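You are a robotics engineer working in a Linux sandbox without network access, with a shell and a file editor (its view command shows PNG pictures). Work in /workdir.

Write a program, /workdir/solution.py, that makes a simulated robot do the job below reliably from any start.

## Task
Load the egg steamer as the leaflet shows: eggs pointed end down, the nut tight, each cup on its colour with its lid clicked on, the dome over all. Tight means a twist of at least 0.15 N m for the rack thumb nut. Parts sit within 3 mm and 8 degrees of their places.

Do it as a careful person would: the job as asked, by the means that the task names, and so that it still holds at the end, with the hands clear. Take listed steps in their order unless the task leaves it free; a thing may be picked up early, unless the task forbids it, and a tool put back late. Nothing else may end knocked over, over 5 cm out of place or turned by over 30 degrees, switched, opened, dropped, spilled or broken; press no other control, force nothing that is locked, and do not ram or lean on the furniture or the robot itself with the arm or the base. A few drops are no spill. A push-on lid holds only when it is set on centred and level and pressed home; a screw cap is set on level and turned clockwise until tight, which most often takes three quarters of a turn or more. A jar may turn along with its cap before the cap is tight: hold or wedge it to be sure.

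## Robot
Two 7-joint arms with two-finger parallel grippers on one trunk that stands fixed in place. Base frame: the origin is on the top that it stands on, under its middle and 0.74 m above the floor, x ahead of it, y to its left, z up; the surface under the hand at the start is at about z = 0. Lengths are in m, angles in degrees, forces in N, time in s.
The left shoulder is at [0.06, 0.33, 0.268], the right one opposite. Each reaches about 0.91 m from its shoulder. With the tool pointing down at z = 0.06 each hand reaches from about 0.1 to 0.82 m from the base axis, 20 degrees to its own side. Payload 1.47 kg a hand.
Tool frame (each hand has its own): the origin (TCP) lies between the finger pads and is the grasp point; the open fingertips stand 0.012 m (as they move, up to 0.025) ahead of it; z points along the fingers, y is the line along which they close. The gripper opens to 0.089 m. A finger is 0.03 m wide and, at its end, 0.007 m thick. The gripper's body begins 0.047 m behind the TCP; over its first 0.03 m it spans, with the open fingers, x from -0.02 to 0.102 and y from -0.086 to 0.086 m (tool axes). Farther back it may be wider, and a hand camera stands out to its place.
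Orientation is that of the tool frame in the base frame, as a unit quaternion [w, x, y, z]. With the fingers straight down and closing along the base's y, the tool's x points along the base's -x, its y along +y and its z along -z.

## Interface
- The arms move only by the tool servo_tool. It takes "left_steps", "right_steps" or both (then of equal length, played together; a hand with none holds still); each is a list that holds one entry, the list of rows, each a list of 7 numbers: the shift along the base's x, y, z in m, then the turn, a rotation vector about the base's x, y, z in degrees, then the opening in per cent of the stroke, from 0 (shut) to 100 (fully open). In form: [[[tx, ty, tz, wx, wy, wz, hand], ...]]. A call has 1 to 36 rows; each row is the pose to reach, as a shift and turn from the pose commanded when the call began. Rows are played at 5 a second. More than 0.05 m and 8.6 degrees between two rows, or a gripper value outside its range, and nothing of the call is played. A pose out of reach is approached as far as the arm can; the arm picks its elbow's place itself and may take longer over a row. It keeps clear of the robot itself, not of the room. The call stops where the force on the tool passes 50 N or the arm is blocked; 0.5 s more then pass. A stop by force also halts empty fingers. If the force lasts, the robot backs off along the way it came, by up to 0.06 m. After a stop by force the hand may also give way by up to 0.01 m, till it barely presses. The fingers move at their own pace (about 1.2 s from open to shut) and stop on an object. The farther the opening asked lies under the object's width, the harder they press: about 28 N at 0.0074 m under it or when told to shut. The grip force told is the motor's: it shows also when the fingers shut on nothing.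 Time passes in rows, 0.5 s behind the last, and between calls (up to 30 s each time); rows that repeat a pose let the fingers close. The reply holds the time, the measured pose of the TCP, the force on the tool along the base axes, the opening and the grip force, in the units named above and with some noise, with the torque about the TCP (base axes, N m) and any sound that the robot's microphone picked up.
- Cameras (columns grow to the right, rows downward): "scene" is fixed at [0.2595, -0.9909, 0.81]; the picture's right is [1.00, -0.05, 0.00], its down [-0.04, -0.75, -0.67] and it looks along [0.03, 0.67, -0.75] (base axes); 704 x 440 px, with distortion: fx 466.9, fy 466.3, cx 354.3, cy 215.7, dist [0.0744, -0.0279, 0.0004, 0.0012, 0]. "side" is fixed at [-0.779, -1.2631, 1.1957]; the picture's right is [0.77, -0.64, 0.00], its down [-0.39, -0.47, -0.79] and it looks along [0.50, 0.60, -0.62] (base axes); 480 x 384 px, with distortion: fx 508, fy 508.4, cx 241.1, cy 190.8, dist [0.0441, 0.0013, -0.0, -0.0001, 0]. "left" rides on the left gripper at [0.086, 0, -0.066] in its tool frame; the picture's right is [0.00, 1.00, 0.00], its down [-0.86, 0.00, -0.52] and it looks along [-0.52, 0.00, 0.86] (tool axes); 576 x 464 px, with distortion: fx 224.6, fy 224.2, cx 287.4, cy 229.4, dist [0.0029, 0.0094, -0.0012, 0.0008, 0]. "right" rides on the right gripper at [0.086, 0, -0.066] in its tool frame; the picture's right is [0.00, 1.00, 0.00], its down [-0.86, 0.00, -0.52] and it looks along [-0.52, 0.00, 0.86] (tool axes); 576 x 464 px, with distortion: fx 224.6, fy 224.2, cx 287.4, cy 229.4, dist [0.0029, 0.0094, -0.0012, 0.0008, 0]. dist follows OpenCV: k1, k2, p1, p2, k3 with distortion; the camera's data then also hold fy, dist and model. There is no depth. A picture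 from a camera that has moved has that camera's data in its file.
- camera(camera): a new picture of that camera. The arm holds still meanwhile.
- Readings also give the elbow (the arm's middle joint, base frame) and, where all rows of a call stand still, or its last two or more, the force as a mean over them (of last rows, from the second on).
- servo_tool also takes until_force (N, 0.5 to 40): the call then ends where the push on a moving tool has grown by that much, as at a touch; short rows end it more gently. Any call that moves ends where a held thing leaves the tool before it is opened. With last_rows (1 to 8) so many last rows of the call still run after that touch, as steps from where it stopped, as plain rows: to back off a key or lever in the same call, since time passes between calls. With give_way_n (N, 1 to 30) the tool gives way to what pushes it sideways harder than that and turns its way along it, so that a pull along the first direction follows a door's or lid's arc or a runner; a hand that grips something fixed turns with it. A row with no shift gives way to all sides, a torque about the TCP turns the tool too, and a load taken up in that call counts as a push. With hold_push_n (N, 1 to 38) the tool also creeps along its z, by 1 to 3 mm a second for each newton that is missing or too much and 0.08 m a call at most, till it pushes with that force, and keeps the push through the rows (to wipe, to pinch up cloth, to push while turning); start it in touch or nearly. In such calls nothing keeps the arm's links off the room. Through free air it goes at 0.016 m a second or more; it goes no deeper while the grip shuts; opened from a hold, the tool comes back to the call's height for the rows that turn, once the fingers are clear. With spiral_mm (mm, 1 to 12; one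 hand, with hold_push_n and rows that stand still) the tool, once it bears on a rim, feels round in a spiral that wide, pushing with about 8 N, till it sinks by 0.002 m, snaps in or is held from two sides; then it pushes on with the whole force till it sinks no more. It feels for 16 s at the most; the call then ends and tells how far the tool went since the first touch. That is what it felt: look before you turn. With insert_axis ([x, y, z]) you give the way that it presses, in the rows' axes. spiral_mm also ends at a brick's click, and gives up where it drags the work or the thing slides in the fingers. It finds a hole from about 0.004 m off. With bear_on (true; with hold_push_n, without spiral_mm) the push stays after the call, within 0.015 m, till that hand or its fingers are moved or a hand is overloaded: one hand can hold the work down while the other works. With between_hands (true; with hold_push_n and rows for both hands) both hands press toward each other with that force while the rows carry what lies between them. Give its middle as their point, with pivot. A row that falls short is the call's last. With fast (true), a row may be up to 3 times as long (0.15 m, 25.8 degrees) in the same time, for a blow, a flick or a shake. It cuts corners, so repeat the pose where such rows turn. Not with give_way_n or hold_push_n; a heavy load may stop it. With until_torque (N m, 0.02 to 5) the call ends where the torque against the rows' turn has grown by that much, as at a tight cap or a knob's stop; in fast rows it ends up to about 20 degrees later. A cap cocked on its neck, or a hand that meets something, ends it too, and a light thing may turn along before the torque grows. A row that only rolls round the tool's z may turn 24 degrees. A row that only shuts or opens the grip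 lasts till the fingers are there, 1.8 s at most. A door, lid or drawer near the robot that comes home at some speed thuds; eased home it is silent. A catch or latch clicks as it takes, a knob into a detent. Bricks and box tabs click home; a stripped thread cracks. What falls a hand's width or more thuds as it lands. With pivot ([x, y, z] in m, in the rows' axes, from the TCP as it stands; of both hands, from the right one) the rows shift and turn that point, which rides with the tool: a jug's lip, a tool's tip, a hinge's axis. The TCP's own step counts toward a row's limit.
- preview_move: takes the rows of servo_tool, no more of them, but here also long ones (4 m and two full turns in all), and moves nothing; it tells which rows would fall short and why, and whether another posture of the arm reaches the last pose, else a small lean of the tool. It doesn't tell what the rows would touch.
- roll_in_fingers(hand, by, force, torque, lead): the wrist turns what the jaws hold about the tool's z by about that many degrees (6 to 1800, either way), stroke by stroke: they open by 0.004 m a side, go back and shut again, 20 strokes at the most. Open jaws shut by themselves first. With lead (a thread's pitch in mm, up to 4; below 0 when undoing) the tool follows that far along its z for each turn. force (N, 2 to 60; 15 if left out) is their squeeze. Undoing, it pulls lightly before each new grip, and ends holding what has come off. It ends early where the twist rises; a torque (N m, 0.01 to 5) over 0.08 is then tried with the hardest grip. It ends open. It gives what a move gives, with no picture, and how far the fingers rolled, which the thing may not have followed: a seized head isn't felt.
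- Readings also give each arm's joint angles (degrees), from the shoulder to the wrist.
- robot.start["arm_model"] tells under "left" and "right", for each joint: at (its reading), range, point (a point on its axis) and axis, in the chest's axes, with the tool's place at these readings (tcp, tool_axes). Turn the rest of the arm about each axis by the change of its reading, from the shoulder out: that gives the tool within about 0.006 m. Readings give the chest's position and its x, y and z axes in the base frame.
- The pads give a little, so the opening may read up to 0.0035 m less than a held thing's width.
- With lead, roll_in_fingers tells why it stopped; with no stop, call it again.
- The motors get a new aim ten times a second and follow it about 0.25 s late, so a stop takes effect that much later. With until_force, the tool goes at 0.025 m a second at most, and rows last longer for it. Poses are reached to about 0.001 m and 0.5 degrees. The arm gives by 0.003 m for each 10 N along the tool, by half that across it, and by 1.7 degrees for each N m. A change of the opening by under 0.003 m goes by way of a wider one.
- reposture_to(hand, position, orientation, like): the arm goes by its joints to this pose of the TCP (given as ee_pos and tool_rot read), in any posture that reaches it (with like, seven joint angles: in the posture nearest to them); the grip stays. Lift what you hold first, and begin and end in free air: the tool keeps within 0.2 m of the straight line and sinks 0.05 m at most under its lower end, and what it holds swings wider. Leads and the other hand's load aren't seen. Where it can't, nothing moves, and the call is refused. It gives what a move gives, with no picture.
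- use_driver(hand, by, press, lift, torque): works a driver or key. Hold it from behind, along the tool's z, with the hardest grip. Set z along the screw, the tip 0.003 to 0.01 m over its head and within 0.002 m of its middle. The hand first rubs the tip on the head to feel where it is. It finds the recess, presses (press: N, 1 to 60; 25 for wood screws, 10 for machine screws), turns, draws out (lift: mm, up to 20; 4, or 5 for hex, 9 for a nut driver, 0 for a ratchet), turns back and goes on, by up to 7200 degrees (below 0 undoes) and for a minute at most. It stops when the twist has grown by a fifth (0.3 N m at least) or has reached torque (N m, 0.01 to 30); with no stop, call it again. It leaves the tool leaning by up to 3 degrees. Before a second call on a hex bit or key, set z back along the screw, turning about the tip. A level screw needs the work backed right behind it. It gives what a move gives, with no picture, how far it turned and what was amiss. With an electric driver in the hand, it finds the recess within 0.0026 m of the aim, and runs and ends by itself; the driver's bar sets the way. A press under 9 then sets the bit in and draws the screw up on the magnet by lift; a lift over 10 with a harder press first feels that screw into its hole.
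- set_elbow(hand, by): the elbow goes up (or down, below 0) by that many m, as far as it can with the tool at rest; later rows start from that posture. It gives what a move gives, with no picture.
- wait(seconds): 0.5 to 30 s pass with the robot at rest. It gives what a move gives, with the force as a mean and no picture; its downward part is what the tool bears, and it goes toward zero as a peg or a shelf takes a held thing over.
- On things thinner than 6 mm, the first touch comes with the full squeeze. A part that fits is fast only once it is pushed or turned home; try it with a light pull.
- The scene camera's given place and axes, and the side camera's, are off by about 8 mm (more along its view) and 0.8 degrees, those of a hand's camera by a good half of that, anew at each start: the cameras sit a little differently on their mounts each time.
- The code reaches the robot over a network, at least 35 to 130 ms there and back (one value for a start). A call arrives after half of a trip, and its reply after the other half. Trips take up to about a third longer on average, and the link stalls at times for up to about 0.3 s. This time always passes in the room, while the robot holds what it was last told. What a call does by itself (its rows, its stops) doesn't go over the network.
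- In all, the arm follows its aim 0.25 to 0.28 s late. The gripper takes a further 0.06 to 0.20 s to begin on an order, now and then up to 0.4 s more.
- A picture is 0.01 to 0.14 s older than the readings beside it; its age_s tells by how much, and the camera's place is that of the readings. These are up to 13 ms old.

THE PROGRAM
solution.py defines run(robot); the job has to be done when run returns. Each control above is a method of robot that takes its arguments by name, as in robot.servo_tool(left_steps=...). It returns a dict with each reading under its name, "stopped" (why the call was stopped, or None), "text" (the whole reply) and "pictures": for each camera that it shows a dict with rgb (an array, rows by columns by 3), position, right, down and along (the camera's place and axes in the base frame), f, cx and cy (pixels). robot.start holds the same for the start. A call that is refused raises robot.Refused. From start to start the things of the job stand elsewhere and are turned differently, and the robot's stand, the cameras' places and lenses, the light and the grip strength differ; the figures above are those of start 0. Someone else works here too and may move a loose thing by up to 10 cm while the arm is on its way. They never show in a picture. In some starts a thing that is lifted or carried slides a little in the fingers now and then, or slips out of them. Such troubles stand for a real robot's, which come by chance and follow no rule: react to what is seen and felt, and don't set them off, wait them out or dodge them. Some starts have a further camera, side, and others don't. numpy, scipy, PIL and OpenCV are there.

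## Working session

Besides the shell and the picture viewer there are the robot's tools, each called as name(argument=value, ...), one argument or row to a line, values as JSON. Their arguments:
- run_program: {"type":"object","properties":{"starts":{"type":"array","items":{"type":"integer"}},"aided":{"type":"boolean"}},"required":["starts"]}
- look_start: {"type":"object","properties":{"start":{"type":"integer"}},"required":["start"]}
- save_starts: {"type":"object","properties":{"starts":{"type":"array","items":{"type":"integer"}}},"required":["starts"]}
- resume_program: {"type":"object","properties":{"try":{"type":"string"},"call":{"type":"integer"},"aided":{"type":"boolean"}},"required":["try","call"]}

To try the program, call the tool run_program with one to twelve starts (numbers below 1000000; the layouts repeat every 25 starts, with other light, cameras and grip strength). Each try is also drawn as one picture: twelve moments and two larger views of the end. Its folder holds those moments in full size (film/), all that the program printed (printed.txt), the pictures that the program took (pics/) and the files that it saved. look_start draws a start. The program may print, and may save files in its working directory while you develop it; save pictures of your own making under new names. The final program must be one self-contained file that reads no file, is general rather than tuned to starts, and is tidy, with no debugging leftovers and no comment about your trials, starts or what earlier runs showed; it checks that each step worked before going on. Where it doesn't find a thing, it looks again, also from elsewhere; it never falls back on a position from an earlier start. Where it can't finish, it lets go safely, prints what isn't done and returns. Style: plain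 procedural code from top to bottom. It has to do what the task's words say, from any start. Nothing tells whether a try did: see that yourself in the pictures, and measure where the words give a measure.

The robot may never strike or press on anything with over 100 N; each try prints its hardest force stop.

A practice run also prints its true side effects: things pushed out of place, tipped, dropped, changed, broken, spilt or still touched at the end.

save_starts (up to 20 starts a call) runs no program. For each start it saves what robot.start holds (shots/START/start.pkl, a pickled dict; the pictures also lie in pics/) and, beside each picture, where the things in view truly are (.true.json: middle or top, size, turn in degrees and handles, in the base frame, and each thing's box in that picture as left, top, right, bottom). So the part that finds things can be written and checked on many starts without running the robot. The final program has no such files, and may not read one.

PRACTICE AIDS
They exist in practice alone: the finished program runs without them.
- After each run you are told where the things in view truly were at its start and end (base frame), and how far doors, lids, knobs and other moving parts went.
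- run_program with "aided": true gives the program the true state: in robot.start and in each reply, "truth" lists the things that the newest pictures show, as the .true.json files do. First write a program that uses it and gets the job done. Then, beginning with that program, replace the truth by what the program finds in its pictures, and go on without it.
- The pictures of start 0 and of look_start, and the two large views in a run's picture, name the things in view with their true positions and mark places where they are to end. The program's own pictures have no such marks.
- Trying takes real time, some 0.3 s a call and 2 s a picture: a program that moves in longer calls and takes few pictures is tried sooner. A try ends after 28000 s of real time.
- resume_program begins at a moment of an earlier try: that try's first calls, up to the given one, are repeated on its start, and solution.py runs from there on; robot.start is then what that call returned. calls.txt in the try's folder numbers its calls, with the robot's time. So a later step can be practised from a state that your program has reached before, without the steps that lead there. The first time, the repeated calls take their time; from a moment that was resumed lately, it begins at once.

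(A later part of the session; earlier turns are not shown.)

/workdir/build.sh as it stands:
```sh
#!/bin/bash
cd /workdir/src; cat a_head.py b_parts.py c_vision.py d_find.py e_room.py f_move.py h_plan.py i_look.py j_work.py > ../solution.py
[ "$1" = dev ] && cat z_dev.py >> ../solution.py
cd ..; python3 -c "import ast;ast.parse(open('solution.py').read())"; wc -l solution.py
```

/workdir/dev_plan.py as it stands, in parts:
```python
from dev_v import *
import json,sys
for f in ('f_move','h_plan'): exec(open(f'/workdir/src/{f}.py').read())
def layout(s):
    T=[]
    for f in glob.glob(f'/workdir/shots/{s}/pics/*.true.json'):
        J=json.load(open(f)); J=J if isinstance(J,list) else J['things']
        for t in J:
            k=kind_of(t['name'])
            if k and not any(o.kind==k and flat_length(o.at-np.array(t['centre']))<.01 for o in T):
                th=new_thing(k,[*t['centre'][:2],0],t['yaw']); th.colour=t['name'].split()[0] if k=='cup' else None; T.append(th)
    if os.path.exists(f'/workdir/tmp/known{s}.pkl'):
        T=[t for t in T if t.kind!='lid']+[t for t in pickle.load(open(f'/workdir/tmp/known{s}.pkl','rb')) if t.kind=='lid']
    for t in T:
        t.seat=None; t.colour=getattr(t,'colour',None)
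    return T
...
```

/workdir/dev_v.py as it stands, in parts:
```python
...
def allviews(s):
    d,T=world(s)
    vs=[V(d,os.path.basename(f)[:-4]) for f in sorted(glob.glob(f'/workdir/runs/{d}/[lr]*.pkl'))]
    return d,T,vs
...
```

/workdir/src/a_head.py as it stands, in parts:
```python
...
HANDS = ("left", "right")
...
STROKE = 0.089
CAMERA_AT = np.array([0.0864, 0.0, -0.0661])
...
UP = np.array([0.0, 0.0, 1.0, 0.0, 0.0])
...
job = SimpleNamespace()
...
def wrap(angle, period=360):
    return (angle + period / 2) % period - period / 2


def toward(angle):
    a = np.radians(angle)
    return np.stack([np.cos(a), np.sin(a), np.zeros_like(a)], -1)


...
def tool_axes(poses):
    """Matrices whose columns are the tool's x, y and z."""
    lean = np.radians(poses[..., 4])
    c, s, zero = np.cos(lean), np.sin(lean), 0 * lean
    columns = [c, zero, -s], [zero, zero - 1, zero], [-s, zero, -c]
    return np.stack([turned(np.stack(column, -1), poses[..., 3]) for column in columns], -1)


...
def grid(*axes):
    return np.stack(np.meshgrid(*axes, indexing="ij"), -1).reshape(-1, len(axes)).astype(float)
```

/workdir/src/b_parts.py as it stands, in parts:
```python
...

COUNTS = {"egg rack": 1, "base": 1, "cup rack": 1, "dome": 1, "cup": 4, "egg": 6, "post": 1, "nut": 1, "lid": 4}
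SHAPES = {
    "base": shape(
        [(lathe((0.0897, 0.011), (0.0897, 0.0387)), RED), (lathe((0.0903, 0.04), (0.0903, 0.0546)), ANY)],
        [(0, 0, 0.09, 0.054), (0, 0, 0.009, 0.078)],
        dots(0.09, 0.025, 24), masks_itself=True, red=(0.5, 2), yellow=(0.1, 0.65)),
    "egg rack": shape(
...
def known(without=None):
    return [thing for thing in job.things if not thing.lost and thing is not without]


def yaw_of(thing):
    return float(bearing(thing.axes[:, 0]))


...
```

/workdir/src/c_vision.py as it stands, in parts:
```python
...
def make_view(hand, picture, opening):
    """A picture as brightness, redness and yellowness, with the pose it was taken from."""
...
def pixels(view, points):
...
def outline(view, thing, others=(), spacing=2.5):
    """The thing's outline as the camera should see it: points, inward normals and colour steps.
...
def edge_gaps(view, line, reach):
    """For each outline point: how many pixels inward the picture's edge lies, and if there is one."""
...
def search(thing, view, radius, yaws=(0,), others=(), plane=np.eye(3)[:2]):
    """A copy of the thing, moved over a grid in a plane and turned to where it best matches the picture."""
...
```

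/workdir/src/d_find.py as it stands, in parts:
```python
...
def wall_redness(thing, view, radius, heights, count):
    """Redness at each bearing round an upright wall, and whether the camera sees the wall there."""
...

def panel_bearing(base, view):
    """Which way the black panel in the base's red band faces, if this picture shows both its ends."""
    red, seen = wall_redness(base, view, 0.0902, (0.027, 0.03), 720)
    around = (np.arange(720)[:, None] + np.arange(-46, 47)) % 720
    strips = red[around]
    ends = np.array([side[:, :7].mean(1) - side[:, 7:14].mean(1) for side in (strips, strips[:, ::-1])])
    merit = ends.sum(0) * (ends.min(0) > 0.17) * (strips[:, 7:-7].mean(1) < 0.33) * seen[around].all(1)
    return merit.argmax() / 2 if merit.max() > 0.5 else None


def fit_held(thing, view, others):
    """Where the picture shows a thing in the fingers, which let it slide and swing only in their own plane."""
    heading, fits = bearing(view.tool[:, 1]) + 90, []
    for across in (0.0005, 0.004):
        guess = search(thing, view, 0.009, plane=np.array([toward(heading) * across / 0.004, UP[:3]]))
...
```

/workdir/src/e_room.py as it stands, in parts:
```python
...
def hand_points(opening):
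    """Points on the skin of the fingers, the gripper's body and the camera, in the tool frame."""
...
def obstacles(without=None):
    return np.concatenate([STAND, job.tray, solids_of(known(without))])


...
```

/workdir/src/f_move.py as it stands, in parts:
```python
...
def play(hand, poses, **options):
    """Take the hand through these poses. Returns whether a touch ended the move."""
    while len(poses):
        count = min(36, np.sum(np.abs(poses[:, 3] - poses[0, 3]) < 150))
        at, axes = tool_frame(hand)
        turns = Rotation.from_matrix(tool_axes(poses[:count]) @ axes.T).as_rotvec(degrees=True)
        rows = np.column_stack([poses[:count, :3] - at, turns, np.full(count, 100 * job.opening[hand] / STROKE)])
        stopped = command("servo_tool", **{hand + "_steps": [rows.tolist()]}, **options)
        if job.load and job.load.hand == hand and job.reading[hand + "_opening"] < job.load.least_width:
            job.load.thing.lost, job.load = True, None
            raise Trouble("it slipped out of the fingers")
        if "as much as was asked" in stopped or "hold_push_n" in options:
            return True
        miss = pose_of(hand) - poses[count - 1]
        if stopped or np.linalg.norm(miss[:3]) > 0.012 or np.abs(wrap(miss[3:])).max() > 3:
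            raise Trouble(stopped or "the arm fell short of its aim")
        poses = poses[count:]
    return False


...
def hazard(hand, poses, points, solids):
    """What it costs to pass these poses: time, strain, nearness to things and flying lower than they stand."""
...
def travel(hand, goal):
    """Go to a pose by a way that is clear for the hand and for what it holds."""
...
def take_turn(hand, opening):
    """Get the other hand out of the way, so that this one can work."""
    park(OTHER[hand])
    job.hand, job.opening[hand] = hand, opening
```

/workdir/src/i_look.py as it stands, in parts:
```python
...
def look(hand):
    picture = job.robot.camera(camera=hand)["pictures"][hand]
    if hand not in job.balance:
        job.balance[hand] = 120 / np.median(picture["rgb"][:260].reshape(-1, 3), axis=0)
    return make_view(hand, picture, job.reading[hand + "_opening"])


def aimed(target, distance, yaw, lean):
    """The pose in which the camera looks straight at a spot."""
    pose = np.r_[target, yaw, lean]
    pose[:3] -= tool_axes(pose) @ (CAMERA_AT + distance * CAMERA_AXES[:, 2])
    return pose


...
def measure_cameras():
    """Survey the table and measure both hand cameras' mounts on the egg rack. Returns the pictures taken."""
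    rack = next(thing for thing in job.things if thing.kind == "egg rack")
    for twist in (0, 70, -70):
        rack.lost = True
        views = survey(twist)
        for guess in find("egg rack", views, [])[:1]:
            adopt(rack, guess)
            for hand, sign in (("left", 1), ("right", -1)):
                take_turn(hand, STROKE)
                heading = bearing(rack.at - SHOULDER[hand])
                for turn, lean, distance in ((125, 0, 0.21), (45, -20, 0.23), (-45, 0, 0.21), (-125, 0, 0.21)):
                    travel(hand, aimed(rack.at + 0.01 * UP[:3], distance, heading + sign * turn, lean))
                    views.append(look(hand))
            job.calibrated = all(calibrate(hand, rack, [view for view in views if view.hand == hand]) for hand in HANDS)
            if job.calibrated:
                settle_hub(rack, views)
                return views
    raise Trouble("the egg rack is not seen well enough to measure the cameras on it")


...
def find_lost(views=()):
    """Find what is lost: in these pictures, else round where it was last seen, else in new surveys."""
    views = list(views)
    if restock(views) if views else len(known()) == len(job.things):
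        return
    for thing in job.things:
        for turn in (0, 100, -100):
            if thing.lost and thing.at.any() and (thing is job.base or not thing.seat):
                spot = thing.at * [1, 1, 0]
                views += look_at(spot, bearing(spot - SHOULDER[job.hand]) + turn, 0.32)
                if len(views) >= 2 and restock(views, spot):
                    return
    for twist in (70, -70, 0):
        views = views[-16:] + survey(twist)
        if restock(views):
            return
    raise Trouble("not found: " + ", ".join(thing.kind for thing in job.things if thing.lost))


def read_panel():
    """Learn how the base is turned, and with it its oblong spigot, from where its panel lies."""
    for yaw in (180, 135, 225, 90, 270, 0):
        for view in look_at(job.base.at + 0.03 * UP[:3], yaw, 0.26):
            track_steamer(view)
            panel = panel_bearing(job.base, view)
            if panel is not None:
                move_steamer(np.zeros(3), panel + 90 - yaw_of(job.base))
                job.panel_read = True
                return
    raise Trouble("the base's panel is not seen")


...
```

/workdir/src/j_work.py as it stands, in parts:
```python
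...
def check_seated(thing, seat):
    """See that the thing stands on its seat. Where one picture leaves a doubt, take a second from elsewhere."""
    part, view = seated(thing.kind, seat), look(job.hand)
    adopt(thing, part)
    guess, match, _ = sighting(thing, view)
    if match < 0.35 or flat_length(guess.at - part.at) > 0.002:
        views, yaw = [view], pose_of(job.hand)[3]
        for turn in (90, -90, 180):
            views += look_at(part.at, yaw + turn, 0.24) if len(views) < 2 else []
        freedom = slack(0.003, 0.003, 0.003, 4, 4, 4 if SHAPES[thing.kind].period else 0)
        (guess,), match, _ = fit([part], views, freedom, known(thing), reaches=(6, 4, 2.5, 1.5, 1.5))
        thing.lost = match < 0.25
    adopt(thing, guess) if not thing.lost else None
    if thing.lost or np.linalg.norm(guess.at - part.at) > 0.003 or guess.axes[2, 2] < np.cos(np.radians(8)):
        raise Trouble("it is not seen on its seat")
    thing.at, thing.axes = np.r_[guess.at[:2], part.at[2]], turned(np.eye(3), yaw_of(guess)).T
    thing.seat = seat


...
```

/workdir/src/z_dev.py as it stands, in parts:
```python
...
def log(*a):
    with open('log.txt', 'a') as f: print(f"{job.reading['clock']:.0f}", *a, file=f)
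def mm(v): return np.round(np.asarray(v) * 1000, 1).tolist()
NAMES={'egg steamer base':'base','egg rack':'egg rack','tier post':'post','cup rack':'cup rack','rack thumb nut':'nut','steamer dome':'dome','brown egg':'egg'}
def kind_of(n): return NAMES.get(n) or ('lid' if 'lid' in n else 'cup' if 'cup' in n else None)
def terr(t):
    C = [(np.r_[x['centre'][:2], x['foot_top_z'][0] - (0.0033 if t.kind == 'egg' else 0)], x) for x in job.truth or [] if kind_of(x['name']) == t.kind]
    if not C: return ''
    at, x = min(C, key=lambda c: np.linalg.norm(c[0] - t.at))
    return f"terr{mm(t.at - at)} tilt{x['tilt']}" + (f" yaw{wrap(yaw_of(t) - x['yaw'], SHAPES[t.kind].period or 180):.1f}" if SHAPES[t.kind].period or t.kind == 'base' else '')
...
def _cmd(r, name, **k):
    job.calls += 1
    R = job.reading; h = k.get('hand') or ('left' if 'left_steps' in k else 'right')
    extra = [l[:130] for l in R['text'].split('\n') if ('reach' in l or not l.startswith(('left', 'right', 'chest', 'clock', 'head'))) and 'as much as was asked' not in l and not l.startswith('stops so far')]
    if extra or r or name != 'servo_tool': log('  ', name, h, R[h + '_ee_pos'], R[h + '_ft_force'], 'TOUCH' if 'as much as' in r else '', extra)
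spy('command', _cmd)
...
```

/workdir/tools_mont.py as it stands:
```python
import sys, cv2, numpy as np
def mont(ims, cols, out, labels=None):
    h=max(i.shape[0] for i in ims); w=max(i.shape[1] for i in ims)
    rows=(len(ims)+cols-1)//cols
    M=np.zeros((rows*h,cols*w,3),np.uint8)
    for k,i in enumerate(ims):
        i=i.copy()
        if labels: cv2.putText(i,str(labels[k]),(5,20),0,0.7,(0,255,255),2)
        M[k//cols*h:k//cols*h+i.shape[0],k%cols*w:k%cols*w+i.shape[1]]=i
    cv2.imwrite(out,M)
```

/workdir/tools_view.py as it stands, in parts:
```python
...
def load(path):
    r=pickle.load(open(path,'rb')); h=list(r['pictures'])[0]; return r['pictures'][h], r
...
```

```bash
cd /workdir; for s in 0 3; do head -48 runs/014_start$s/log.txt | cut -c1-200; done
```

```text
18 look 0 survey right call 5
21 look 1 survey right call 7
25 look 2 survey right call 9
29    set_elbow right [0.1172, -0.6544, 0.2985] [-0.9, 0.5, 0.3]  ['right hand out of reach, approached as far as the arm can: row 1']
29 look 3 survey right call 12
37 look 4 survey left call 15
39 look 5 survey left call 17
44 look 6 survey left call 19
46 look 7 survey left call 21
56 look 8 measure_cameras left call 24
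64 look 9 measure_cameras left call 28
72 look 10 measure_cameras left call 32
80 look 11 measure_cameras left call 36
102    set_elbow right [0.4113, 0.031, 0.2135] [0.2, 0.2, -0.2]  ['right hand out of reach, approached as far as the arm can: row 1']
104 look 12 measure_cameras right call 44
112 look 13 measure_cameras right call 48
120 look 14 measure_cameras right call 52
128 look 15 measure_cameras right call 56
128 calib left True [2.7, -0.4, 11.6, -2.1, 5.4, 4.3]
128 calib right True [4.9, 4.6, -7.5, 0.3, -4.8, 0.7]
128 restock True []
171    set_elbow right [0.1849, -0.7944, 0.2973] [-0.5, 0.1, -0.5]  ['right hand out of reach, approached as far as the arm can: row 1']
180 look 16 look_at left call 62
180    track 1 m0.49 s0.71 [-0.2, 0.4, 0.0] y0.0 terr[-1.1, -0.5, 0.0] tilt0 yaw80.0
202    set_elbow right [0.2684, -0.1584, 0.1755] [-0.1, 0.3, 0.2]  ['right hand out of reach, approached as far as the arm can: row 1']
202 look 17 look_at right call 68
202    track 1 m0.60 s0.74 [1.1, 0.3, 0.0] y0.0 terr[0.0, -0.2, 0.0] tilt0 yaw80.0
214    set_elbow right [0.185, -0.7936, 0.2997] [0.3, 1.2, 0.5]  ['right hand out of reach, approached as far as the arm can: row 1']
222 look 18 look_at left call 73
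222    track 1 m0.43 s0.70 [-0.4, -0.5, 0.0] y0.0 terr[-0.4, -0.7, 0.0] tilt0 yaw80.0
240    set_elbow right [0.3206, -0.1621, 0.1849] [0.5, 0.7, -0.5]  ['right hand out of reach, approached as far as the arm can: row 1']
240 look 19 look_at right call 78
240    track 1 m0.55 s0.71 [0.3, 0.2, 0.0] y0.0 terr[-0.1, -0.5, 0.0] tilt0 yaw80.0
251    set_elbow right [0.3199, -0.2839, 0.1754] [-0.1, -0.3, 0.3]  ['right hand out of reach, approached as far as the arm can: row 1']
251 look 20 look_at right call 82
251    track 1 m0.62 s0.74 [-0.2, 0.3, 0.0] y0.0 terr[-0.3, -0.1, 0.0] tilt0 yaw80.0
258    set_elbow right [0.3684, -0.2088, 0.1862] [0.0, -0.5, 0.3]  ['right hand out of reach, approached as far as the arm can: row 1']
258 look 21 look_at right call 85
258    track 1 m0.63 s0.71 [-0.1, -0.5, 0.0] y0.0 terr[-0.3, -0.6, 0.0] tilt0 yaw80.0
258 !! read_panel Trouble the base's panel is not seen
269    set_elbow right [0.1847, -0.794, 0.2995] [0.2, 0.4, -0.5]  ['right hand out of reach, approached as far as the arm can: row 1']
279 look 22 look_at left call 91
279    track 1 m0.44 s0.71 [-0.7, 0.5, 0.0] y0.0 terr[-1.0, -0.1, 0.0] tilt0 yaw80.0
300    set_elbow right [0.267, -0.1567, 0.1743] [-1.1, -0.1, 0.1]  ['right hand out of reach, approached as far as the arm can: row 1']
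300 look 23 look_at right call 97
300    track 1 m0.57 s0.75 [1.2, 0.3, 0.0] y0.0 terr[0.1, 0.2, 0.0] tilt0 yaw80.0
312    set_elbow right [0.1827, -0.7931, 0.3003] [0.8, 0.6, 0.9]  ['right hand out of reach, approached as far as the arm can: row 1']
320 look 24 look_at left call 102
19 look 0 survey right call 6
22 look 1 survey right call 8
26 look 2 survey right call 10
29 look 3 survey right call 12
36 look 4 survey left call 15
39 look 5 survey left call 17
43 look 6 survey left call 19
46 look 7 survey left call 21
57 look 8 measure_cameras left call 24
64 look 9 measure_cameras left call 28
72 look 10 measure_cameras left call 32
80 look 11 measure_cameras left call 36
102    set_elbow right [0.3477, -0.052, 0.1829] [0.4, -0.7, 0.7]  ['right hand out of reach, approached as far as the arm can: row 1']
103 look 12 measure_cameras right call 44
111 look 13 measure_cameras right call 48
119 look 14 measure_cameras right call 52
127 look 15 measure_cameras right call 56
127 calib left True [-2.3, 1.9, -1.0, -4.0, 2.0, -3.0]
127 calib right True [-1.2, -0.5, -1.6, 0.2, 6.5, -1.4]
127 restock True []
160 look 16 look_at right call 58
160    track 1 m0.55 s0.71 [-0.3, 0.3, 0.0] y0.0 terr[-1.0, 0.5, 0.0] tilt0 yaw-90.0
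162 look 17 look_at right call 60
162    track 1 m0.57 s0.72 [0.9, -0.1, 0.0] y0.0 terr[-0.1, 0.3, 0.0] tilt0 yaw-90.0
178    set_elbow right [0.2082, -0.2913, 0.3059] [0.1, -0.4, -0.1]  ['right hand out of reach, approached as far as the arm can: row 1']
180    set_elbow right [0.2068, -0.2897, 0.1847] [0.6, -0.6, -0.2]  ['right hand out of reach, approached as far as the arm can: row 1']
180 look 18 look_at right call 67
180    track 1 m0.50 s0.71 [-0.3, 0.4, 0.0] y0.0 terr[-0.5, 0.7, 0.0] tilt0 yaw-90.0
194    set_elbow right [0.2274, -0.1981, 0.3054] [-0.4, 0.1, 0.3]  ['right hand out of reach, approached as far as the arm can: row 1']
196 look 19 look_at right call 73
196    track 1 m0.47 s0.71 [0.2, -0.4, 0.0] y0.0 terr[-0.3, 0.3, 0.0] tilt0 yaw-90.0
206    set_elbow right [0.227, -0.2946, 0.1864] [-1.0, -0.3, 0.1]  ['right hand out of reach, approached as far as the arm can: row 1']
206 look 20 look_at right call 77
206    track 1 m0.60 s0.71 [-0.0, 0.2, 0.0] y0.0 terr[-0.3, 0.5, 0.0] tilt0 yaw-90.0
212 look 21 look_at right call 79
212    track 1 m0.69 s0.71 [-0.3, -0.1, 0.0] y0.0 terr[-0.6, 0.4, 0.0] tilt0 yaw-90.0
212 !! read_panel Trouble the base's panel is not seen
224    set_elbow right [0.1826, -0.2294, 0.1875] [-0.3, 0.6, 0.2]  ['right hand out of reach, approached as far as the arm can: row 1']
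224 look 22 look_at right call 84
224    track 1 m0.54 s0.71 [-0.2, 0.2, 0.0] y0.0 terr[-0.8, 0.7, 0.0] tilt0 yaw-90.0
226 look 23 look_at right call 86
226    track 1 m0.58 s0.72 [0.9, -0.3, 0.0] y0.0 terr[0.0, 0.4, 0.0] tilt0 yaw-90.0
241    set_elbow right [0.2072, -0.2895, 0.3043] [0.0, -0.3, 0.1]  ['right hand out of reach, approached as far as the arm can: row 1']
244    set_elbow right [0.2043, -0.2905, 0.1889] [1.6, 0.0, -1.1]  ['right hand out of reach, approached as far as the arm can: row 1']
244 look 24 look_at right call 93
244    track 1 m0.50 s0.71 [-0.5, 0.1, 0.0] y0.0 terr[-0.4, 0.5, 0.0] tilt0 yaw-90.0
258    set_elbow right [0.2275, -0.1987, 0.3057] [0.2, -0.7, -0.1]  ['right hand out of reach, approached as far as the arm can: row 1']
259 look 25 look_at right call 99
```

```bash
cd /workdir; cat > dv.py <<'E'
import pickle, glob, os, time
for f in 'a_head b_parts c_vision d_find e_room f_move h_plan i_look j_work'.split(): exec(open(f'/workdir/src/{f}.py').read())
from tools_mont import mont
np.set_printoptions(precision=4,suppress=True,linewidth=170)
NAMES={'egg steamer base':'base','egg rack':'egg rack','tier post':'post','cup rack':'cup rack','rack thumb nut':'nut','steamer dome':'dome','brown egg':'egg'}
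def kind_of(n): return NAMES.get(n) or ('lid' if 'lid' in n else 'cup' if 'cup' in n else None)
def mm(v): return np.round(np.asarray(v) * 1000, 1).tolist()
def truth_of(t):
    C = [(np.r_[x['centre'][:2], x['foot_top_z'][0] - (0.0033 if t.kind == 'egg' else 0)], x) for x in job.truth or [] if kind_of(x['name']) == t.kind]
    return min(C, key=lambda c: np.linalg.norm(c[0] - t.at)) if C else (None,None)
def L(d,n,state=True):
    f=n if isinstance(n,str) else glob.glob(f'/workdir/runs/{d}/v{n:03d}_*.pkl')[0]
    hand,pic,st=pickle.load(open(f,'rb')); pic['rgb']=cv2.imdecode(pic['rgb'],1)
    if state: vars(job).update(st)
    v=make_view(hand,pic,st['reading'][hand+'_opening']); v.name=os.path.basename(f)[:-4]; return v
def bgr(v): return np.ascontiguousarray(v.lens['rgb'][...,::-1])
def draw(v,things,zoom=3,others=(),reach=1.5,gamma=.8,box=None,pad=8):
    Ls=[outline(v,t,[o for o in list(things)+list(others) if o is not t]) for t in things]
    uv=np.concatenate([pixels(v,t.at+b@t.axes.T) for t in things for b,_ in SHAPES[t.kind].edges])
    lo=np.clip(uv.min(0)-pad,0,[560,450]).astype(int); hi=np.clip(uv.max(0)+pad,lo+8,[576,464]).astype(int)
    if box: zoom=min(box/(hi-lo))
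    im=(255*(v.lens['rgb'][lo[1]:hi[1],lo[0]:hi[0],::-1]/255.)**gamma).astype(np.uint8)
    im=cv2.resize(im,None,fx=zoom,fy=zoom,interpolation=cv2.INTER_CUBIC)
    for l in Ls:
        g,f=edge_gaps(v,l,reach)
        for q,ok in zip(pixels(v,l.points),f&(np.abs(g)<.8)): cv2.circle(im,tuple(np.round(((q-lo+.5)*zoom-.5)*16).astype(int)),16,(255,255,0) if ok else (255,0,255),-1,cv2.LINE_AA,4)
    return im
E
python3 - <<'E'
from dv import *
ims=[]
for d,n in (('014_start0',16),('014_start0',17),('014_start3',16),('014_start3',17),('014_start8',16),('014_start8',17)):
    v=L(d,n); ims.append(draw(v,[job.base],box=420,others=known(job.base)))
    red, seen = wall_redness(job.base, v, 0.0902, (0.027, 0.03), 720)
    print(d,n,np.flatnonzero(seen)[[0,-1]]/2,seen.sum()/2, np.round(red[seen][::12],2))
mont(ims,3,'tmp/m.png')
E
```

```text
014_start0 16 [161.5 196.5] 35.5 [0.54 0.6  0.13 0.17 0.14 0.08]
014_start0 17 [ 91. 175.] 84.5 [0.43 0.54 0.62 0.66 0.7  0.76 0.81 0.82 0.84 0.85 0.81 0.86 0.8  0.58 0.07]
014_start3 16 [137.5 185. ] 48.0 [0.56 0.64 0.68 0.72 0.26 0.16 0.23 0.18]
014_start3 17 [112.5 157. ] 45.0 [0.52 0.58 0.64 0.67 0.7  0.65 0.66 0.6 ]
014_start8 16 [133. 186.] 53.5 [0.39 0.47 0.49 0.24 0.29 0.26 0.2  0.33 0.34]
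014_start8 17 [108.5 159.5] 51.5 [0.42 0.51 0.57 0.6  0.59 0.62 0.58 0.18 0.17]
```

View /workdir/tmp/m.png

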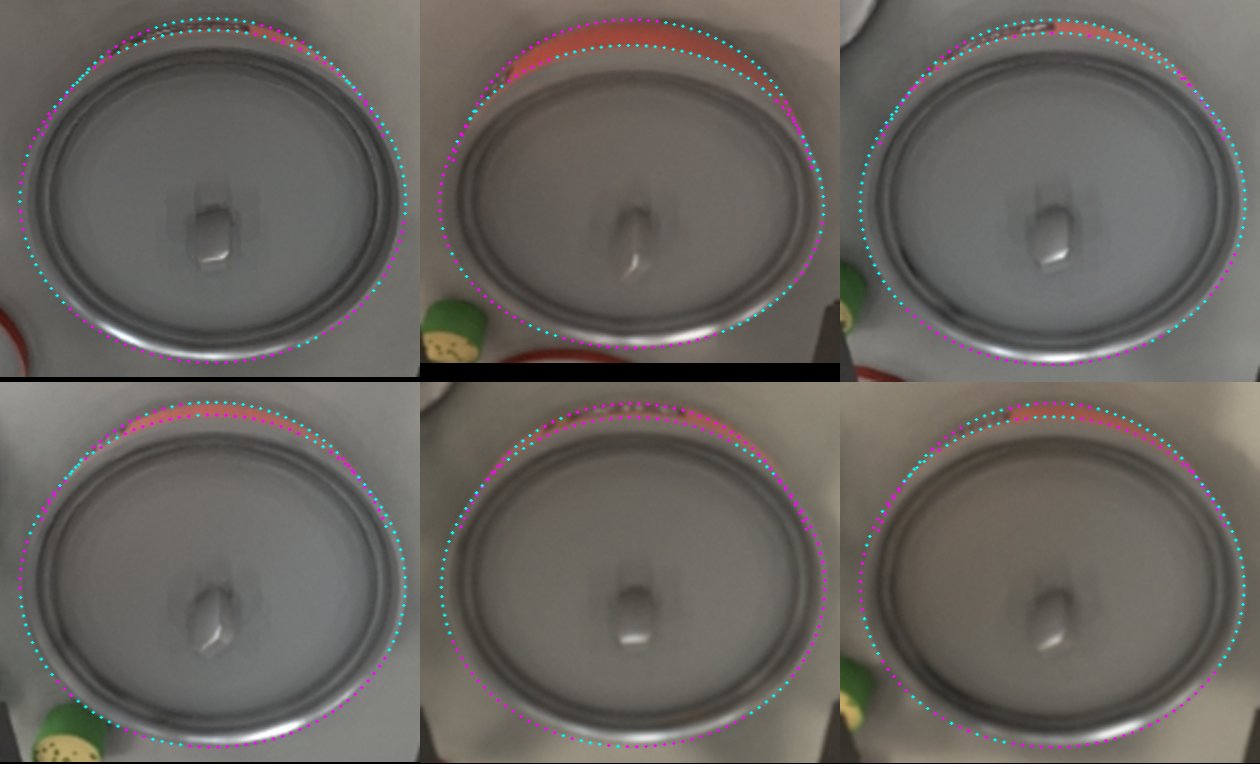

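```bash
cd /workdir; cat > ed.py <<'E'
def sub(f,a,b):
    f='/workdir/src/'+f+'.py'; s=open(f).read(); assert s.count(a)==1,(f,s.count(a),a); open(f,'w').write(s.replace(a,b))
def redef(f,name,new):
    import re
    f='/workdir/src/'+f+'.py'; s=open(f).read(); i=s.index(f'def {name}(')
    m=re.search(r'\n\n\n|\Z',s[i:]); open(f,'w').write(s[:i]+new.strip('\n')+s[i+m.start():])
E
python3 - <<'E'
from ed import *
redef('i_look','aimed','''
def from_side(target, yaw, out, height, turns=0.0, leans=0.0):
    """Poses with the camera so far out from a spot and so high over it, and the hand turned and leaning so."""
    poses = np.stack(np.broadcast_arrays(*target + toward(yaw) * out + height * UP[:3], yaw + turns, leans), -1)
    poses[..., :3] -= tool_axes(poses) @ CAMERA_AT
    return poses
''')
redef('i_look','look_at','''
def look_at(target, yaw, out, height):
    """A list with a picture of a spot from this side, or an empty one if no hand gets there."""
    turns, leans = grid([0, -15, 15, -30, 30], [-20, -10, 0, 10, 20]).T
    poses = from_side(target, yaw, out, height, turns, leans)
    askew = (turns / 40)**2 + ((np.degrees(np.arctan2(out, height)) - leans - 30) / 20)**2
    costs = np.array([hazard(hand, poses, hand_points(STROKE), obstacles()) + askew + 0.3 * (hand != job.hand)
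                      for hand in HANDS])
    if costs.min() > 4:
        return []
    side, best = np.unravel_index(costs.argmin(), costs.shape)
    take_turn(HANDS[side], STROKE)
    travel(job.hand, poses[best])
    return [look(job.hand)]
''')
sub('i_look','''                for turn, lean, distance in ((125, 0, 0.21), (45, -20, 0.23), (-45, 0, 0.21), (-125, 0, 0.21)):
                    travel(hand, aimed(rack.at + 0.01 * UP[:3], distance, heading + sign * turn, lean))
''','''                for turn, out, height, lean in ((125, 0.11, 0.19, 0), (45, 0.04, 0.235, -20),
                                                (-45, 0.11, 0.19, 0), (-125, 0.11, 0.19, 0)):
                    travel(hand, from_side(rack.at, heading + sign * turn, out, height, leans=lean))
''')
sub('i_look','+ turn, 0.32)','+ turn, 0.14, 0.28)')
sub('i_look','''    for yaw in (180, 135, 225, 90, 270, 0):
        for view in look_at(job.base.at + 0.03 * UP[:3], yaw, 0.26):''','''    for yaw in (180, 155, 205, 130, 230, 90, 270, 45, 315, 0):
        for view in look_at(job.base.at, yaw, 0.195, 0.235):''')
sub('j_work','yaw + turn, 0.24)','yaw + turn, 0.12, 0.2)')
sub('z_dev',"    if extra or r or name != 'servo_tool':","    if name == 'set_elbow': log('   elbow', h, job.was, R[h + '_elbow'], R[h + '_joint angles']); return\n    job.was = R[h + '_elbow'], R[h + '_joint angles']\n    if extra or r or name != 'servo_tool':")
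E
cat > /tmp/t5.py <<'E'
from dv import *
import dev_plan
for s in range(25):
    T=dev_plan.layout(s); job.things=T; job.tray=np.empty((0,5)); job.hand='right'
    for t in T: t.lost=False
    job.far_edge=float(max(t.at[0]+SHAPES[t.kind].radius for t in T if t.kind in('base','egg rack','cup rack')))+.035
    b=[t for t in T if t.kind=='base'][0]; o=[]
    for yaw in (180,155,205,130,230):
        out,height=.195,.235
        turns, leans = grid([0, -15, 15, -30, 30], [-20, -10, 0, 10, 20]).T
        poses = from_side(b.at, yaw, out, height, turns, leans)
        askew = (turns / 40)**2 + ((np.degrees(np.arctan2(out, height)) - leans - 30) / 20)**2
        costs = np.array([hazard(hand, poses, hand_points(STROKE), obstacles()) + askew + 0.3 * (hand != job.hand) for hand in HANDS])
        side, best = np.unravel_index(costs.argmin(), costs.shape); o.append(f'{"LR"[side]}{turns[best]:.0f}/{leans[best]:.0f}:{costs.min():.1f}')
    print(s,b.at[:2],wrap(yaw_of(b)-90)%360,o)
E
sed -i "s/^from dev_v import \*/from dv import *\nfrom dev_v import raw/; /^for f in ('f_move'/d; s/t.seat=None; t.colour/t.lost=False; t.seat=None; t.colour/" dev_plan.py; sed -i '/^from dev_v import raw/d' dev_plan.py; python3 - < /tmp/t5.py
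```

```text
0 [ 0.32  -0.209] 190.0 ['L0/10:0.9', 'R-15/10:0.3', 'L0/0:2.6', 'R0/10:0.1', 'R15/10:1.0']
1 [ 0.266 -0.212] 205.0 ['R0/0:1.0', 'R0/10:0.2', 'L30/0:1237.6', 'R0/10:0.1', 'R15/-10:8.2']
2 [ 0.251 -0.248] 202.0 ['R15/-10:9.2', 'R15/10:0.5', 'L-15/0:1736.8', 'R0/10:0.1', 'R-15/-10:2.8']
3 [ 0.228 -0.247] 180.0 ['R30/-10:6.2', 'R15/10:0.5', 'L15/0:1746.0', 'R0/10:0.1', 'R-30/-10:453.0']
4 [ 0.284 -0.257] 175.0 ['R-15/-10:430.5', 'R0/10:0.3', 'L-30/0:1204.9', 'R0/10:0.1', 'R0/10:0.8']
5 [ 0.264 -0.26 ] 203.0 ['R0/-10:598.8', 'R15/10:0.7', 'L30/0:1602.4', 'R0/10:0.1', 'R-15/0:1.2']
6 [ 0.323 -0.268] 179.0 ['L30/0:3.8', 'R-15/10:0.4', 'L30/10:7.0', 'R0/10:0.1', 'R15/10:0.5']
7 [ 0.257 -0.263] 166.0 ['R0/-10:662.4', 'R15/10:0.6', 'L15/0:1698.0', 'R0/10:0.1', 'R-15/0:1.6']
8 [ 0.236 -0.256] 166.0 ['R30/-20:524.6', 'R15/10:0.9', 'L15/0:1738.4', 'R0/10:0.1', 'R-30/-10:4.9']
9 [ 0.236 -0.263] 162.0 ['R15/-10:629.8', 'R30/10:1.2', 'L0/0:1747.7', 'R0/10:0.1', 'R-30/0:2.4']
10 [ 0.361 -0.162] 189.0 ['L0/10:0.6', 'R-15/10:0.3', 'L0/10:0.6', 'R0/10:0.1', 'L0/10:0.8']
11 [ 0.361 -0.17 ] 199.0 ['L0/10:0.6', 'R-15/10:0.3', 'L0/10:0.6', 'R0/10:0.1', 'L15/10:0.9']
12 [ 0.301 -0.259] 169.0 ['R-15/-20:10.2', 'R0/10:0.4', 'L-30/0:844.1', 'R0/10:0.1', 'R0/10:0.7']
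13 [ 0.311 -0.285] 186.0 ['L30/0:590.1', 'R0/10:0.6', 'R30/-10:8.1', 'R0/10:0.1', 'R0/10:0.5']
14 [ 0.367 -0.27 ] 176.0 ['L0/10:0.8', 'R-15/10:0.6', 'L15/0:1.4', 'R0/10:0.1', 'R15/10:0.5']
15 [ 0.349 -0.169] 195.0 ['L0/10:0.6', 'R0/10:0.3', 'L0/10:0.7', 'R0/10:0.1', 'L0/10:0.8']
16 [ 0.364 -0.164] 175.0 ['L0/10:0.6', 'R-15/10:0.3', 'L0/10:0.6', 'R0/10:0.1', 'L15/10:0.8']
17 [ 0.313 -0.264] 170.0 ['R-30/-10:5.8', 'R-15/10:0.4', 'L-30/0:595.6', 'R0/10:0.1', 'R0/10:0.7']
18 [ 0.275 -0.28 ] 181.0 ['R-30/-20:959.4', 'R15/10:0.9', 'R30/-20:1033.1', 'R0/10:0.1', 'R-15/10:0.9']
19 [ 0.264 -0.213] 163.0 ['R0/0:1.0', 'R0/10:0.1', 'L30/0:1284.9', 'R0/10:0.1', 'R0/-20:9.6']
20 [ 0.341 -0.252] 183.0 ['L0/10:0.9', 'R-15/10:0.4', 'L0/0:1.3', 'R0/10:0.1', 'R15/10:0.6']
21 [ 0.369 -0.163] 196.0 ['L15/10:0.6', 'R-15/10:0.3', 'L0/10:0.6', 'R0/10:0.1', 'L15/10:0.8']
22 [ 0.278 -0.258] 183.0 ['R-15/-10:497.3', 'R0/10:0.4', 'L-30/0:1338.7', 'R0/10:0.1', 'R-15/10:1.2']
23 [ 0.353 -0.267] 190.0 ['L0/10:0.9', 'R-15/10:0.5', 'L15/0:1.4', 'R0/10:0.1', 'R15/10:0.5']
24 [ 0.28  -0.133] 181.0 ['R-15/10:0.4', 'R0/10:0.1', 'L0/10:0.9', 'R0/10:0.1', 'L0/10:1.0']
```

```bash
cd /workdir; python3 - <<'E'
from ed import *
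redef('d_find','panel_bearing','''
def panel_bearing(base, view):
    """Which way the black panel in the base's red band faces, if this picture shows one or both of its ends."""
    red, seen = wall_redness(base, view, 0.0902, (0.027, 0.03), 720)
    merit, ends = 0, 0
    for side in (-1, 1):
        inward = (np.arange(720)[:, None] + side * np.arange(46, 14, -1)) % 720
        outside, inside = red[inward[:, :7]].mean(1), red[inward[:, 7:14]].mean(1)
        shown = seen[inward].all(1)
        merit += np.where(shown, outside - inside - 0.17, 0)
        ends += shown & (outside - inside > 0.25) & (red[inward[:, 7:]].mean(1) < 0.33)
    merit = merit * (ends > 0)
    return merit.argmax() / 2 if merit.max() > 0.08 else None
''')
sub('i_look','(180, 155, 205, 130, 230, 90, 270, 45, 315, 0)','(160, 180, 205, 135, 230, 90, 270, 45, 315, 0)')
sub('i_look','0.195, 0.235','0.21, 0.23')
E
python3 - <<'E'
from dv import *
for s in (0,3,8):
    o=[]
    L(f'014_start{s}',17); st=dict(vars(job)); tr=truth_of(job.base)[1]['yaw']
    for n in range(0,24):
        v=L(f'014_start{s}',n,False); p=panel_bearing(job.base,v)
        if p is not None: o.append(f'{n}:{wrap(p+90-tr):.1f}')
    print(s,o)
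E
cat > /tmp/t6.py <<'E'
from dev_v import *
for s in (1,2,3,4,5,6,7,8,9,10,11,15):
    d,T,vs=allviews(s); job.things=T; b=[t for t in T if t.kind=='base'][0]; o=[]
    for v in vs:
        p=panel_bearing(b,v)
        if p is not None: o.append(f'{v.name}:{wrap(p+90-yaw_of(b)):.1f}')
    print(s,o)
E
python3 - < /tmp/t6.py
```

```text
0 ['3:-0.5', '16:0.0', '22:0.5']
3 ['16:0.5', '22:0.0']
8 ['16:1.0', '17:0.5', '22:0.5', '23:1.0']Traceback (most recent call last):
  File "<stdin>", line 3, in <module>
  File "/workdir/dev_v.py", line 49, in allviews
    d,T=world(s)
        ~~~~~^^^
  File "/workdir/dev_v.py", line 41, in world
    d=f'013_start{s}'; setup(d); job.mount=dict(MOUNTS[s])
                                                ~~~~~~^^^
KeyError: 1
```

```bash
cd /workdir; sed -i 's/(1,2,3/(2,3/' /tmp/t6.py; python3 - < /tmp/t6.py; ./build.sh dev; rm -rf runs/014_start*/pics
```

```text
2 ['rs-80:-1.0']
3 []
4 ['lb0:0.5', 'lb1:1.0']
5 ['rs-80:-1.0']
6 ['lb0:-0.5', 'lb1:0.0', 'rs-80:-2.5']
7 ['lb0:0.5', 'lb1:0.5']
8 ['lb0:0.0', 'lb1:0.5']
9 ['lb0:1.0', 'lb1:1.0']
10 ['lb0:1.0', 'rli:-1.0']
11 ['lb0:0.5', 'ls-75:1.0', 'rli:1.5']
15 ['lb0:-0.5']
1361 solution.py
```

run_program(
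  starts=[0,3,10,6],
  aided=true,
)

```text
start 0: the program ran to its end; ended at 898 s after 318 calls; force stops 0; side effects: none; picture: runs/015_start0/film.png
truly, at the start (base frame, m): egg steamer base middle [0.32, -0.209, 0.039], turned -80.0 degrees; egg rack middle [0.398, 0.052, 0.01], turned -58.0 degrees; brown egg middle [0.164, 0.069, 0.032], turned -91.0 degrees; brown egg middle [0.163, 0.011, 0.032], turned -91.0 degrees; brown egg middle [0.163, -0.047, 0.032], turned -91.0 degrees; brown egg middle [0.222, 0.068, 0.032], turned -91.0 degrees; brown egg middle [0.221, 0.01, 0.032], turned -91.0 degrees; brown egg middle [0.221, -0.048, 0.032], turned -91.0 degrees; tier post middle [0.123, 0.2, 0.041], turned -76.0 degrees; cup rack middle [0.36, 0.268, 0.01], turned -119.0 degrees; green egg bite cup middle [0.161, -0.291, 0.015], turned -113.0 degrees; orange egg bite cup middle [0.19, -0.368, 0.015], turned -117.0 degrees; green egg bite cup middle [0.319, -0.392, 0.015], turned -81.0 degrees; orange egg bite cup middle [0.236, -0.449, 0.015], turned -91.0 degrees; steamer dome middle [0.457, -0.43, 0.075], turned -88.0 degrees; rack thumb nut middle [0.203, 0.199, 0.009], turned -102.0 degrees
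truly, at the end (base frame, m): egg steamer base middle [0.32, -0.209, 0.039], turned -80.0 degrees; egg rack middle [0.321, -0.209, 0.05], turned -80.0 degrees; brown egg middle [0.37, -0.228, 0.072], turned 143.0 degrees; brown egg middle [0.361, -0.177, 0.072], turned -67.0 degrees; brown egg middle [0.279, -0.244, 0.072], turned 155.0 degrees; brown egg middle [0.329, -0.262, 0.072], turned -133.0 degrees; brown egg middle [0.311, -0.158, 0.072], turned -150.0 degrees; brown egg middle [0.272, -0.191, 0.072], turned -128.0 degrees; tier post middle [0.32, -0.209, 0.101], turned 96.0 degrees; cup rack middle [0.321, -0.209, 0.118], turned 97.0 degrees; green egg bite cup middle [0.161, -0.291, 0.015], turned -113.0 degrees; orange egg bite cup middle [0.19, -0.368, 0.015], turned -117.0 degrees; green egg bite cup middle [0.319, -0.392, 0.015], turned -81.0 degrees; orange egg bite cup middle [0.236, -0.449, 0.015], turned -91.0 degrees; steamer dome middle [0.457, -0.43, 0.075], turned -88.0 degrees; rack thumb nut middle [0.32, -0.209, 0.137], turned -59.0 degrees
tighten nut: the twist at the wrist rose to the torque asked for
tighten nut: the twist at the wrist rose to the torque asked for
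tighten nut: the twist at the wrist rose to the torque asked for
tighten nut: the twist at the wrist rose to the torque asked for
tighten nut: the twist at the wrist rose to the torque asked for
tighten nut: the twist at the wrist rose to the torque asked for
Not done: tighten nut, cup, cup, cup, cup, lid, lid, lid, lid, dome

start 3: the program ran to its end; ended at 1067 s after 442 calls; force stops 0; side effects: es egg3 broken; picture: runs/015_start3/film.png
truly, at the start (base frame, m): egg steamer base middle [0.228, -0.247, 0.039], turned -90.0 degrees; egg rack middle [0.345, -0.026, 0.01], turned -84.0 degrees; brown egg middle [0.133, 0.063, 0.032], turned -94.0 degrees; brown egg middle [0.129, 0.005, 0.032], turned -94.0 degrees; brown egg middle [0.125, -0.052, 0.032], turned -94.0 degrees; brown egg middle [0.191, 0.059, 0.032], turned -94.0 degrees; brown egg middle [0.187, 0.001, 0.032], turned -94.0 degrees; brown egg middle [0.183, -0.057, 0.032], turned -94.0 degrees; tier post middle [0.066, 0.096, 0.041], turned -76.0 degrees; cup rack middle [0.342, 0.214, 0.01], turned -81.0 degrees; green egg bite cup middle [0.17, -0.424, 0.015], turned -102.0 degrees; orange egg bite cup middle [0.063, -0.427, 0.015], turned -120.0 degrees; green egg bite cup middle [0.25, -0.405, 0.015], turned -100.0 degrees; orange egg bite cup middle [0.162, -0.517, 0.015], turned -113.0 degrees; steamer dome middle [0.391, -0.478, 0.075], turned -79.0 degrees; rack thumb nut middle [0.044, 0.207, 0.009], turned -90.0 degrees
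truly, at the end (base frame, m): egg steamer base middle [0.228, -0.247, 0.039], turned -90.0 degrees; egg rack middle [0.227, -0.246, 0.05], turned -90.0 degrees; brown egg middle [0.133, 0.063, 0.032], turned -94.0 degrees; brown egg middle [0.129, 0.005, 0.032], turned -94.0 degrees; brown egg middle [0.125, -0.052, 0.032], turned -94.0 degrees; brown egg middle [5.405, 7.393, -60.713], turned -94.0 degrees; brown egg middle [0.187, 0.001, 0.032], turned -94.0 degrees; brown egg middle [0.183, -0.057, 0.032], turned -94.0 degrees; tier post middle [0.066, 0.096, 0.041], turned -76.0 degrees; cup rack middle [0.342, 0.214, 0.01], turned -81.0 degrees; green egg bite cup middle [0.17, -0.424, 0.015], turned -102.0 degrees; orange egg bite cup middle [0.063, -0.427, 0.015], turned -120.0 degrees; green egg bite cup middle [0.25, -0.405, 0.015], turned -100.0 degrees; orange egg bite cup middle [0.162, -0.517, 0.015], turned -113.0 degrees; steamer dome middle [0.391, -0.478, 0.075], turned -79.0 degrees; rack thumb nut middle [0.044, 0.207, 0.009], turned -90.0 degrees
egg: it slipped out of the fingers
egg: not found: egg
egg: not found: egg
egg: not found: egg
egg: not found: egg
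egg: not found: egg
Not done: egg, egg, egg, egg, egg, egg, post, cup rack, nut, tighten nut, cup, cup, cup, cup, lid, lid, lid, lid, dome

start 10: the program ran to its end; ended at 812 s after 357 calls; force stops 0; side effects: none; picture: runs/015_start10/film.png
truly, at the start (base frame, m): egg steamer base middle [0.361, -0.162, 0.039], turned -81.0 degrees; egg rack middle [0.384, 0.084, 0.01], turned -76.0 degrees; brown egg middle [0.137, 0.054, 0.032], turned -89.0 degrees; brown egg middle [0.137, -0.004, 0.032], turned -89.0 degrees; brown egg middle [0.138, -0.062, 0.032], turned -89.0 degrees; brown egg middle [0.195, 0.055, 0.032], turned -89.0 degrees; brown egg middle [0.195, -0.003, 0.032], turned -89.0 degrees; brown egg middle [0.196, -0.061, 0.032], turned -89.0 degrees; tier post middle [0.271, 0.26, 0.041], turned -107.0 degrees; cup rack middle [0.406, 0.325, 0.01], turned -103.0 degrees; green egg bite cup middle [0.17, -0.24, 0.015], turned -75.0 degrees; orange egg bite cup middle [0.197, -0.352, 0.015], turned -125.0 degrees; green egg bite cup middle [0.344, -0.318, 0.015], turned -54.0 degrees; orange egg bite cup middle [0.34, -0.416, 0.015], turned -88.0 degrees; steamer dome middle [0.488, -0.386, 0.075], turned -96.0 degrees; rack thumb nut middle [0.22, 0.275, 0.009], turned -101.0 degrees
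truly, at the end (base frame, m): egg steamer base middle [0.359, -0.164, 0.039], turned -81.0 degrees; egg rack middle [0.359, -0.163, 0.05], turned -81.0 degrees; brown egg middle [0.351, -0.111, 0.072], turned 144.0 degrees; brown egg middle [0.319, -0.197, 0.072], turned 145.0 degrees; brown egg middle [0.409, -0.182, 0.072], turned -156.0 degrees; brown egg middle [0.401, -0.13, 0.072], turned -161.0 degrees; brown egg middle [0.311, -0.144, 0.072], turned -126.0 degrees; brown egg middle [0.367, -0.216, 0.072], turned -137.0 degrees; tier post middle [0.359, -0.164, 0.101], turned -80.0 degrees; cup rack middle [0.409, 0.323, 0.01], turned -103.0 degrees; green egg bite cup middle [0.17, -0.24, 0.015], turned -75.0 degrees; orange egg bite cup middle [0.197, -0.352, 0.015], turned -125.0 degrees; green egg bite cup middle [0.344, -0.318, 0.015], turned -54.0 degrees; orange egg bite cup middle [0.34, -0.416, 0.015], turned -88.0 degrees; steamer dome middle [0.488, -0.386, 0.075], turned -96.0 degrees; rack thumb nut middle [0.22, 0.275, 0.009], turned -101.0 degrees
cup rack: the fingers did not close on it
cup rack: the fingers did not close on it
cup rack: the fingers did not close on it
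cup rack: the fingers did not close on it
cup rack: the fingers did not close on it
cup rack: the fingers did not close on it
Not done: cup rack, nut, tighten nut, cup, cup, cup, cup, lid, lid, lid, lid, dome

start 6: the program ran to its end; ended at 416 s after 185 calls; force stops 0; side effects: es egg0 is still touched; picture: runs/015_start6/film.png
truly, at the start (base frame, m): egg steamer base middle [0.323, -0.268, 0.039], turned -91.0 degrees; egg rack middle [0.402, -0.056, 0.01], turned -72.0 degrees; brown egg middle [0.1, -0.023, 0.032], turned -92.0 degrees; brown egg middle [0.098, -0.081, 0.032], turned -92.0 degrees; brown egg middle [0.096, -0.139, 0.032], turned -92.0 degrees; brown egg middle [0.158, -0.026, 0.032], turned -92.0 degrees; brown egg middle [0.156, -0.084, 0.032], turned -92.0 degrees; brown egg middle [0.154, -0.141, 0.032], turned -92.0 degrees; tier post middle [0.127, 0.082, 0.041], turned -53.0 degrees; cup rack middle [0.357, 0.171, 0.01], turned -142.0 degrees; green egg bite cup middle [0.164, -0.341, 0.015], turned -83.0 degrees; orange egg bite cup middle [0.198, -0.437, 0.015], turned -81.0 degrees; green egg bite cup middle [0.314, -0.411, 0.015], turned -87.0 degrees; orange egg bite cup middle [0.246, -0.516, 0.015], turned -69.0 degrees; steamer dome middle [0.449, -0.475, 0.075], turned -87.0 degrees; rack thumb nut middle [0.161, 0.201, 0.009], turned -104.0 degrees
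truly, at the end (base frame, m): egg steamer base middle [0.323, -0.268, 0.039], turned -91.0 degrees; egg rack middle [0.323, -0.268, 0.05], turned -92.0 degrees; brown egg middle [0.184, -0.795, 0.283], turned 172.0 degrees; brown egg middle [0.371, -0.243, 0.072], turned -135.0 degrees; brown egg middle [0.095, -0.137, 0.032], turned -91.0 degrees; brown egg middle [0.321, -0.321, 0.072], turned -135.0 degrees; brown egg middle [0.369, -0.296, 0.072], turned -135.0 degrees; brown egg middle [0.153, -0.139, 0.032], turned -91.0 degrees; tier post middle [0.127, 0.082, 0.041], turned -53.0 degrees; cup rack middle [0.357, 0.171, 0.01], turned -142.0 degrees; green egg bite cup middle [0.164, -0.341, 0.015], turned -83.0 degrees; orange egg bite cup middle [0.198, -0.437, 0.015], turned -81.0 degrees; green egg bite cup middle [0.314, -0.411, 0.015], turned -87.0 degrees; orange egg bite cup middle [0.246, -0.516, 0.015], turned -69.0 degrees; steamer dome middle [0.449, -0.475, 0.075], turned -87.0 degrees; rack thumb nut middle [0.161, 0.201, 0.009], turned -104.0 degrees
egg: it slipped out of the fingers
egg: it does not go into its seat
Not done: egg, egg, egg, post, cup rack, nut, tighten nut, cup, cup, cup, cup, lid, lid, lid, lid, dome
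```

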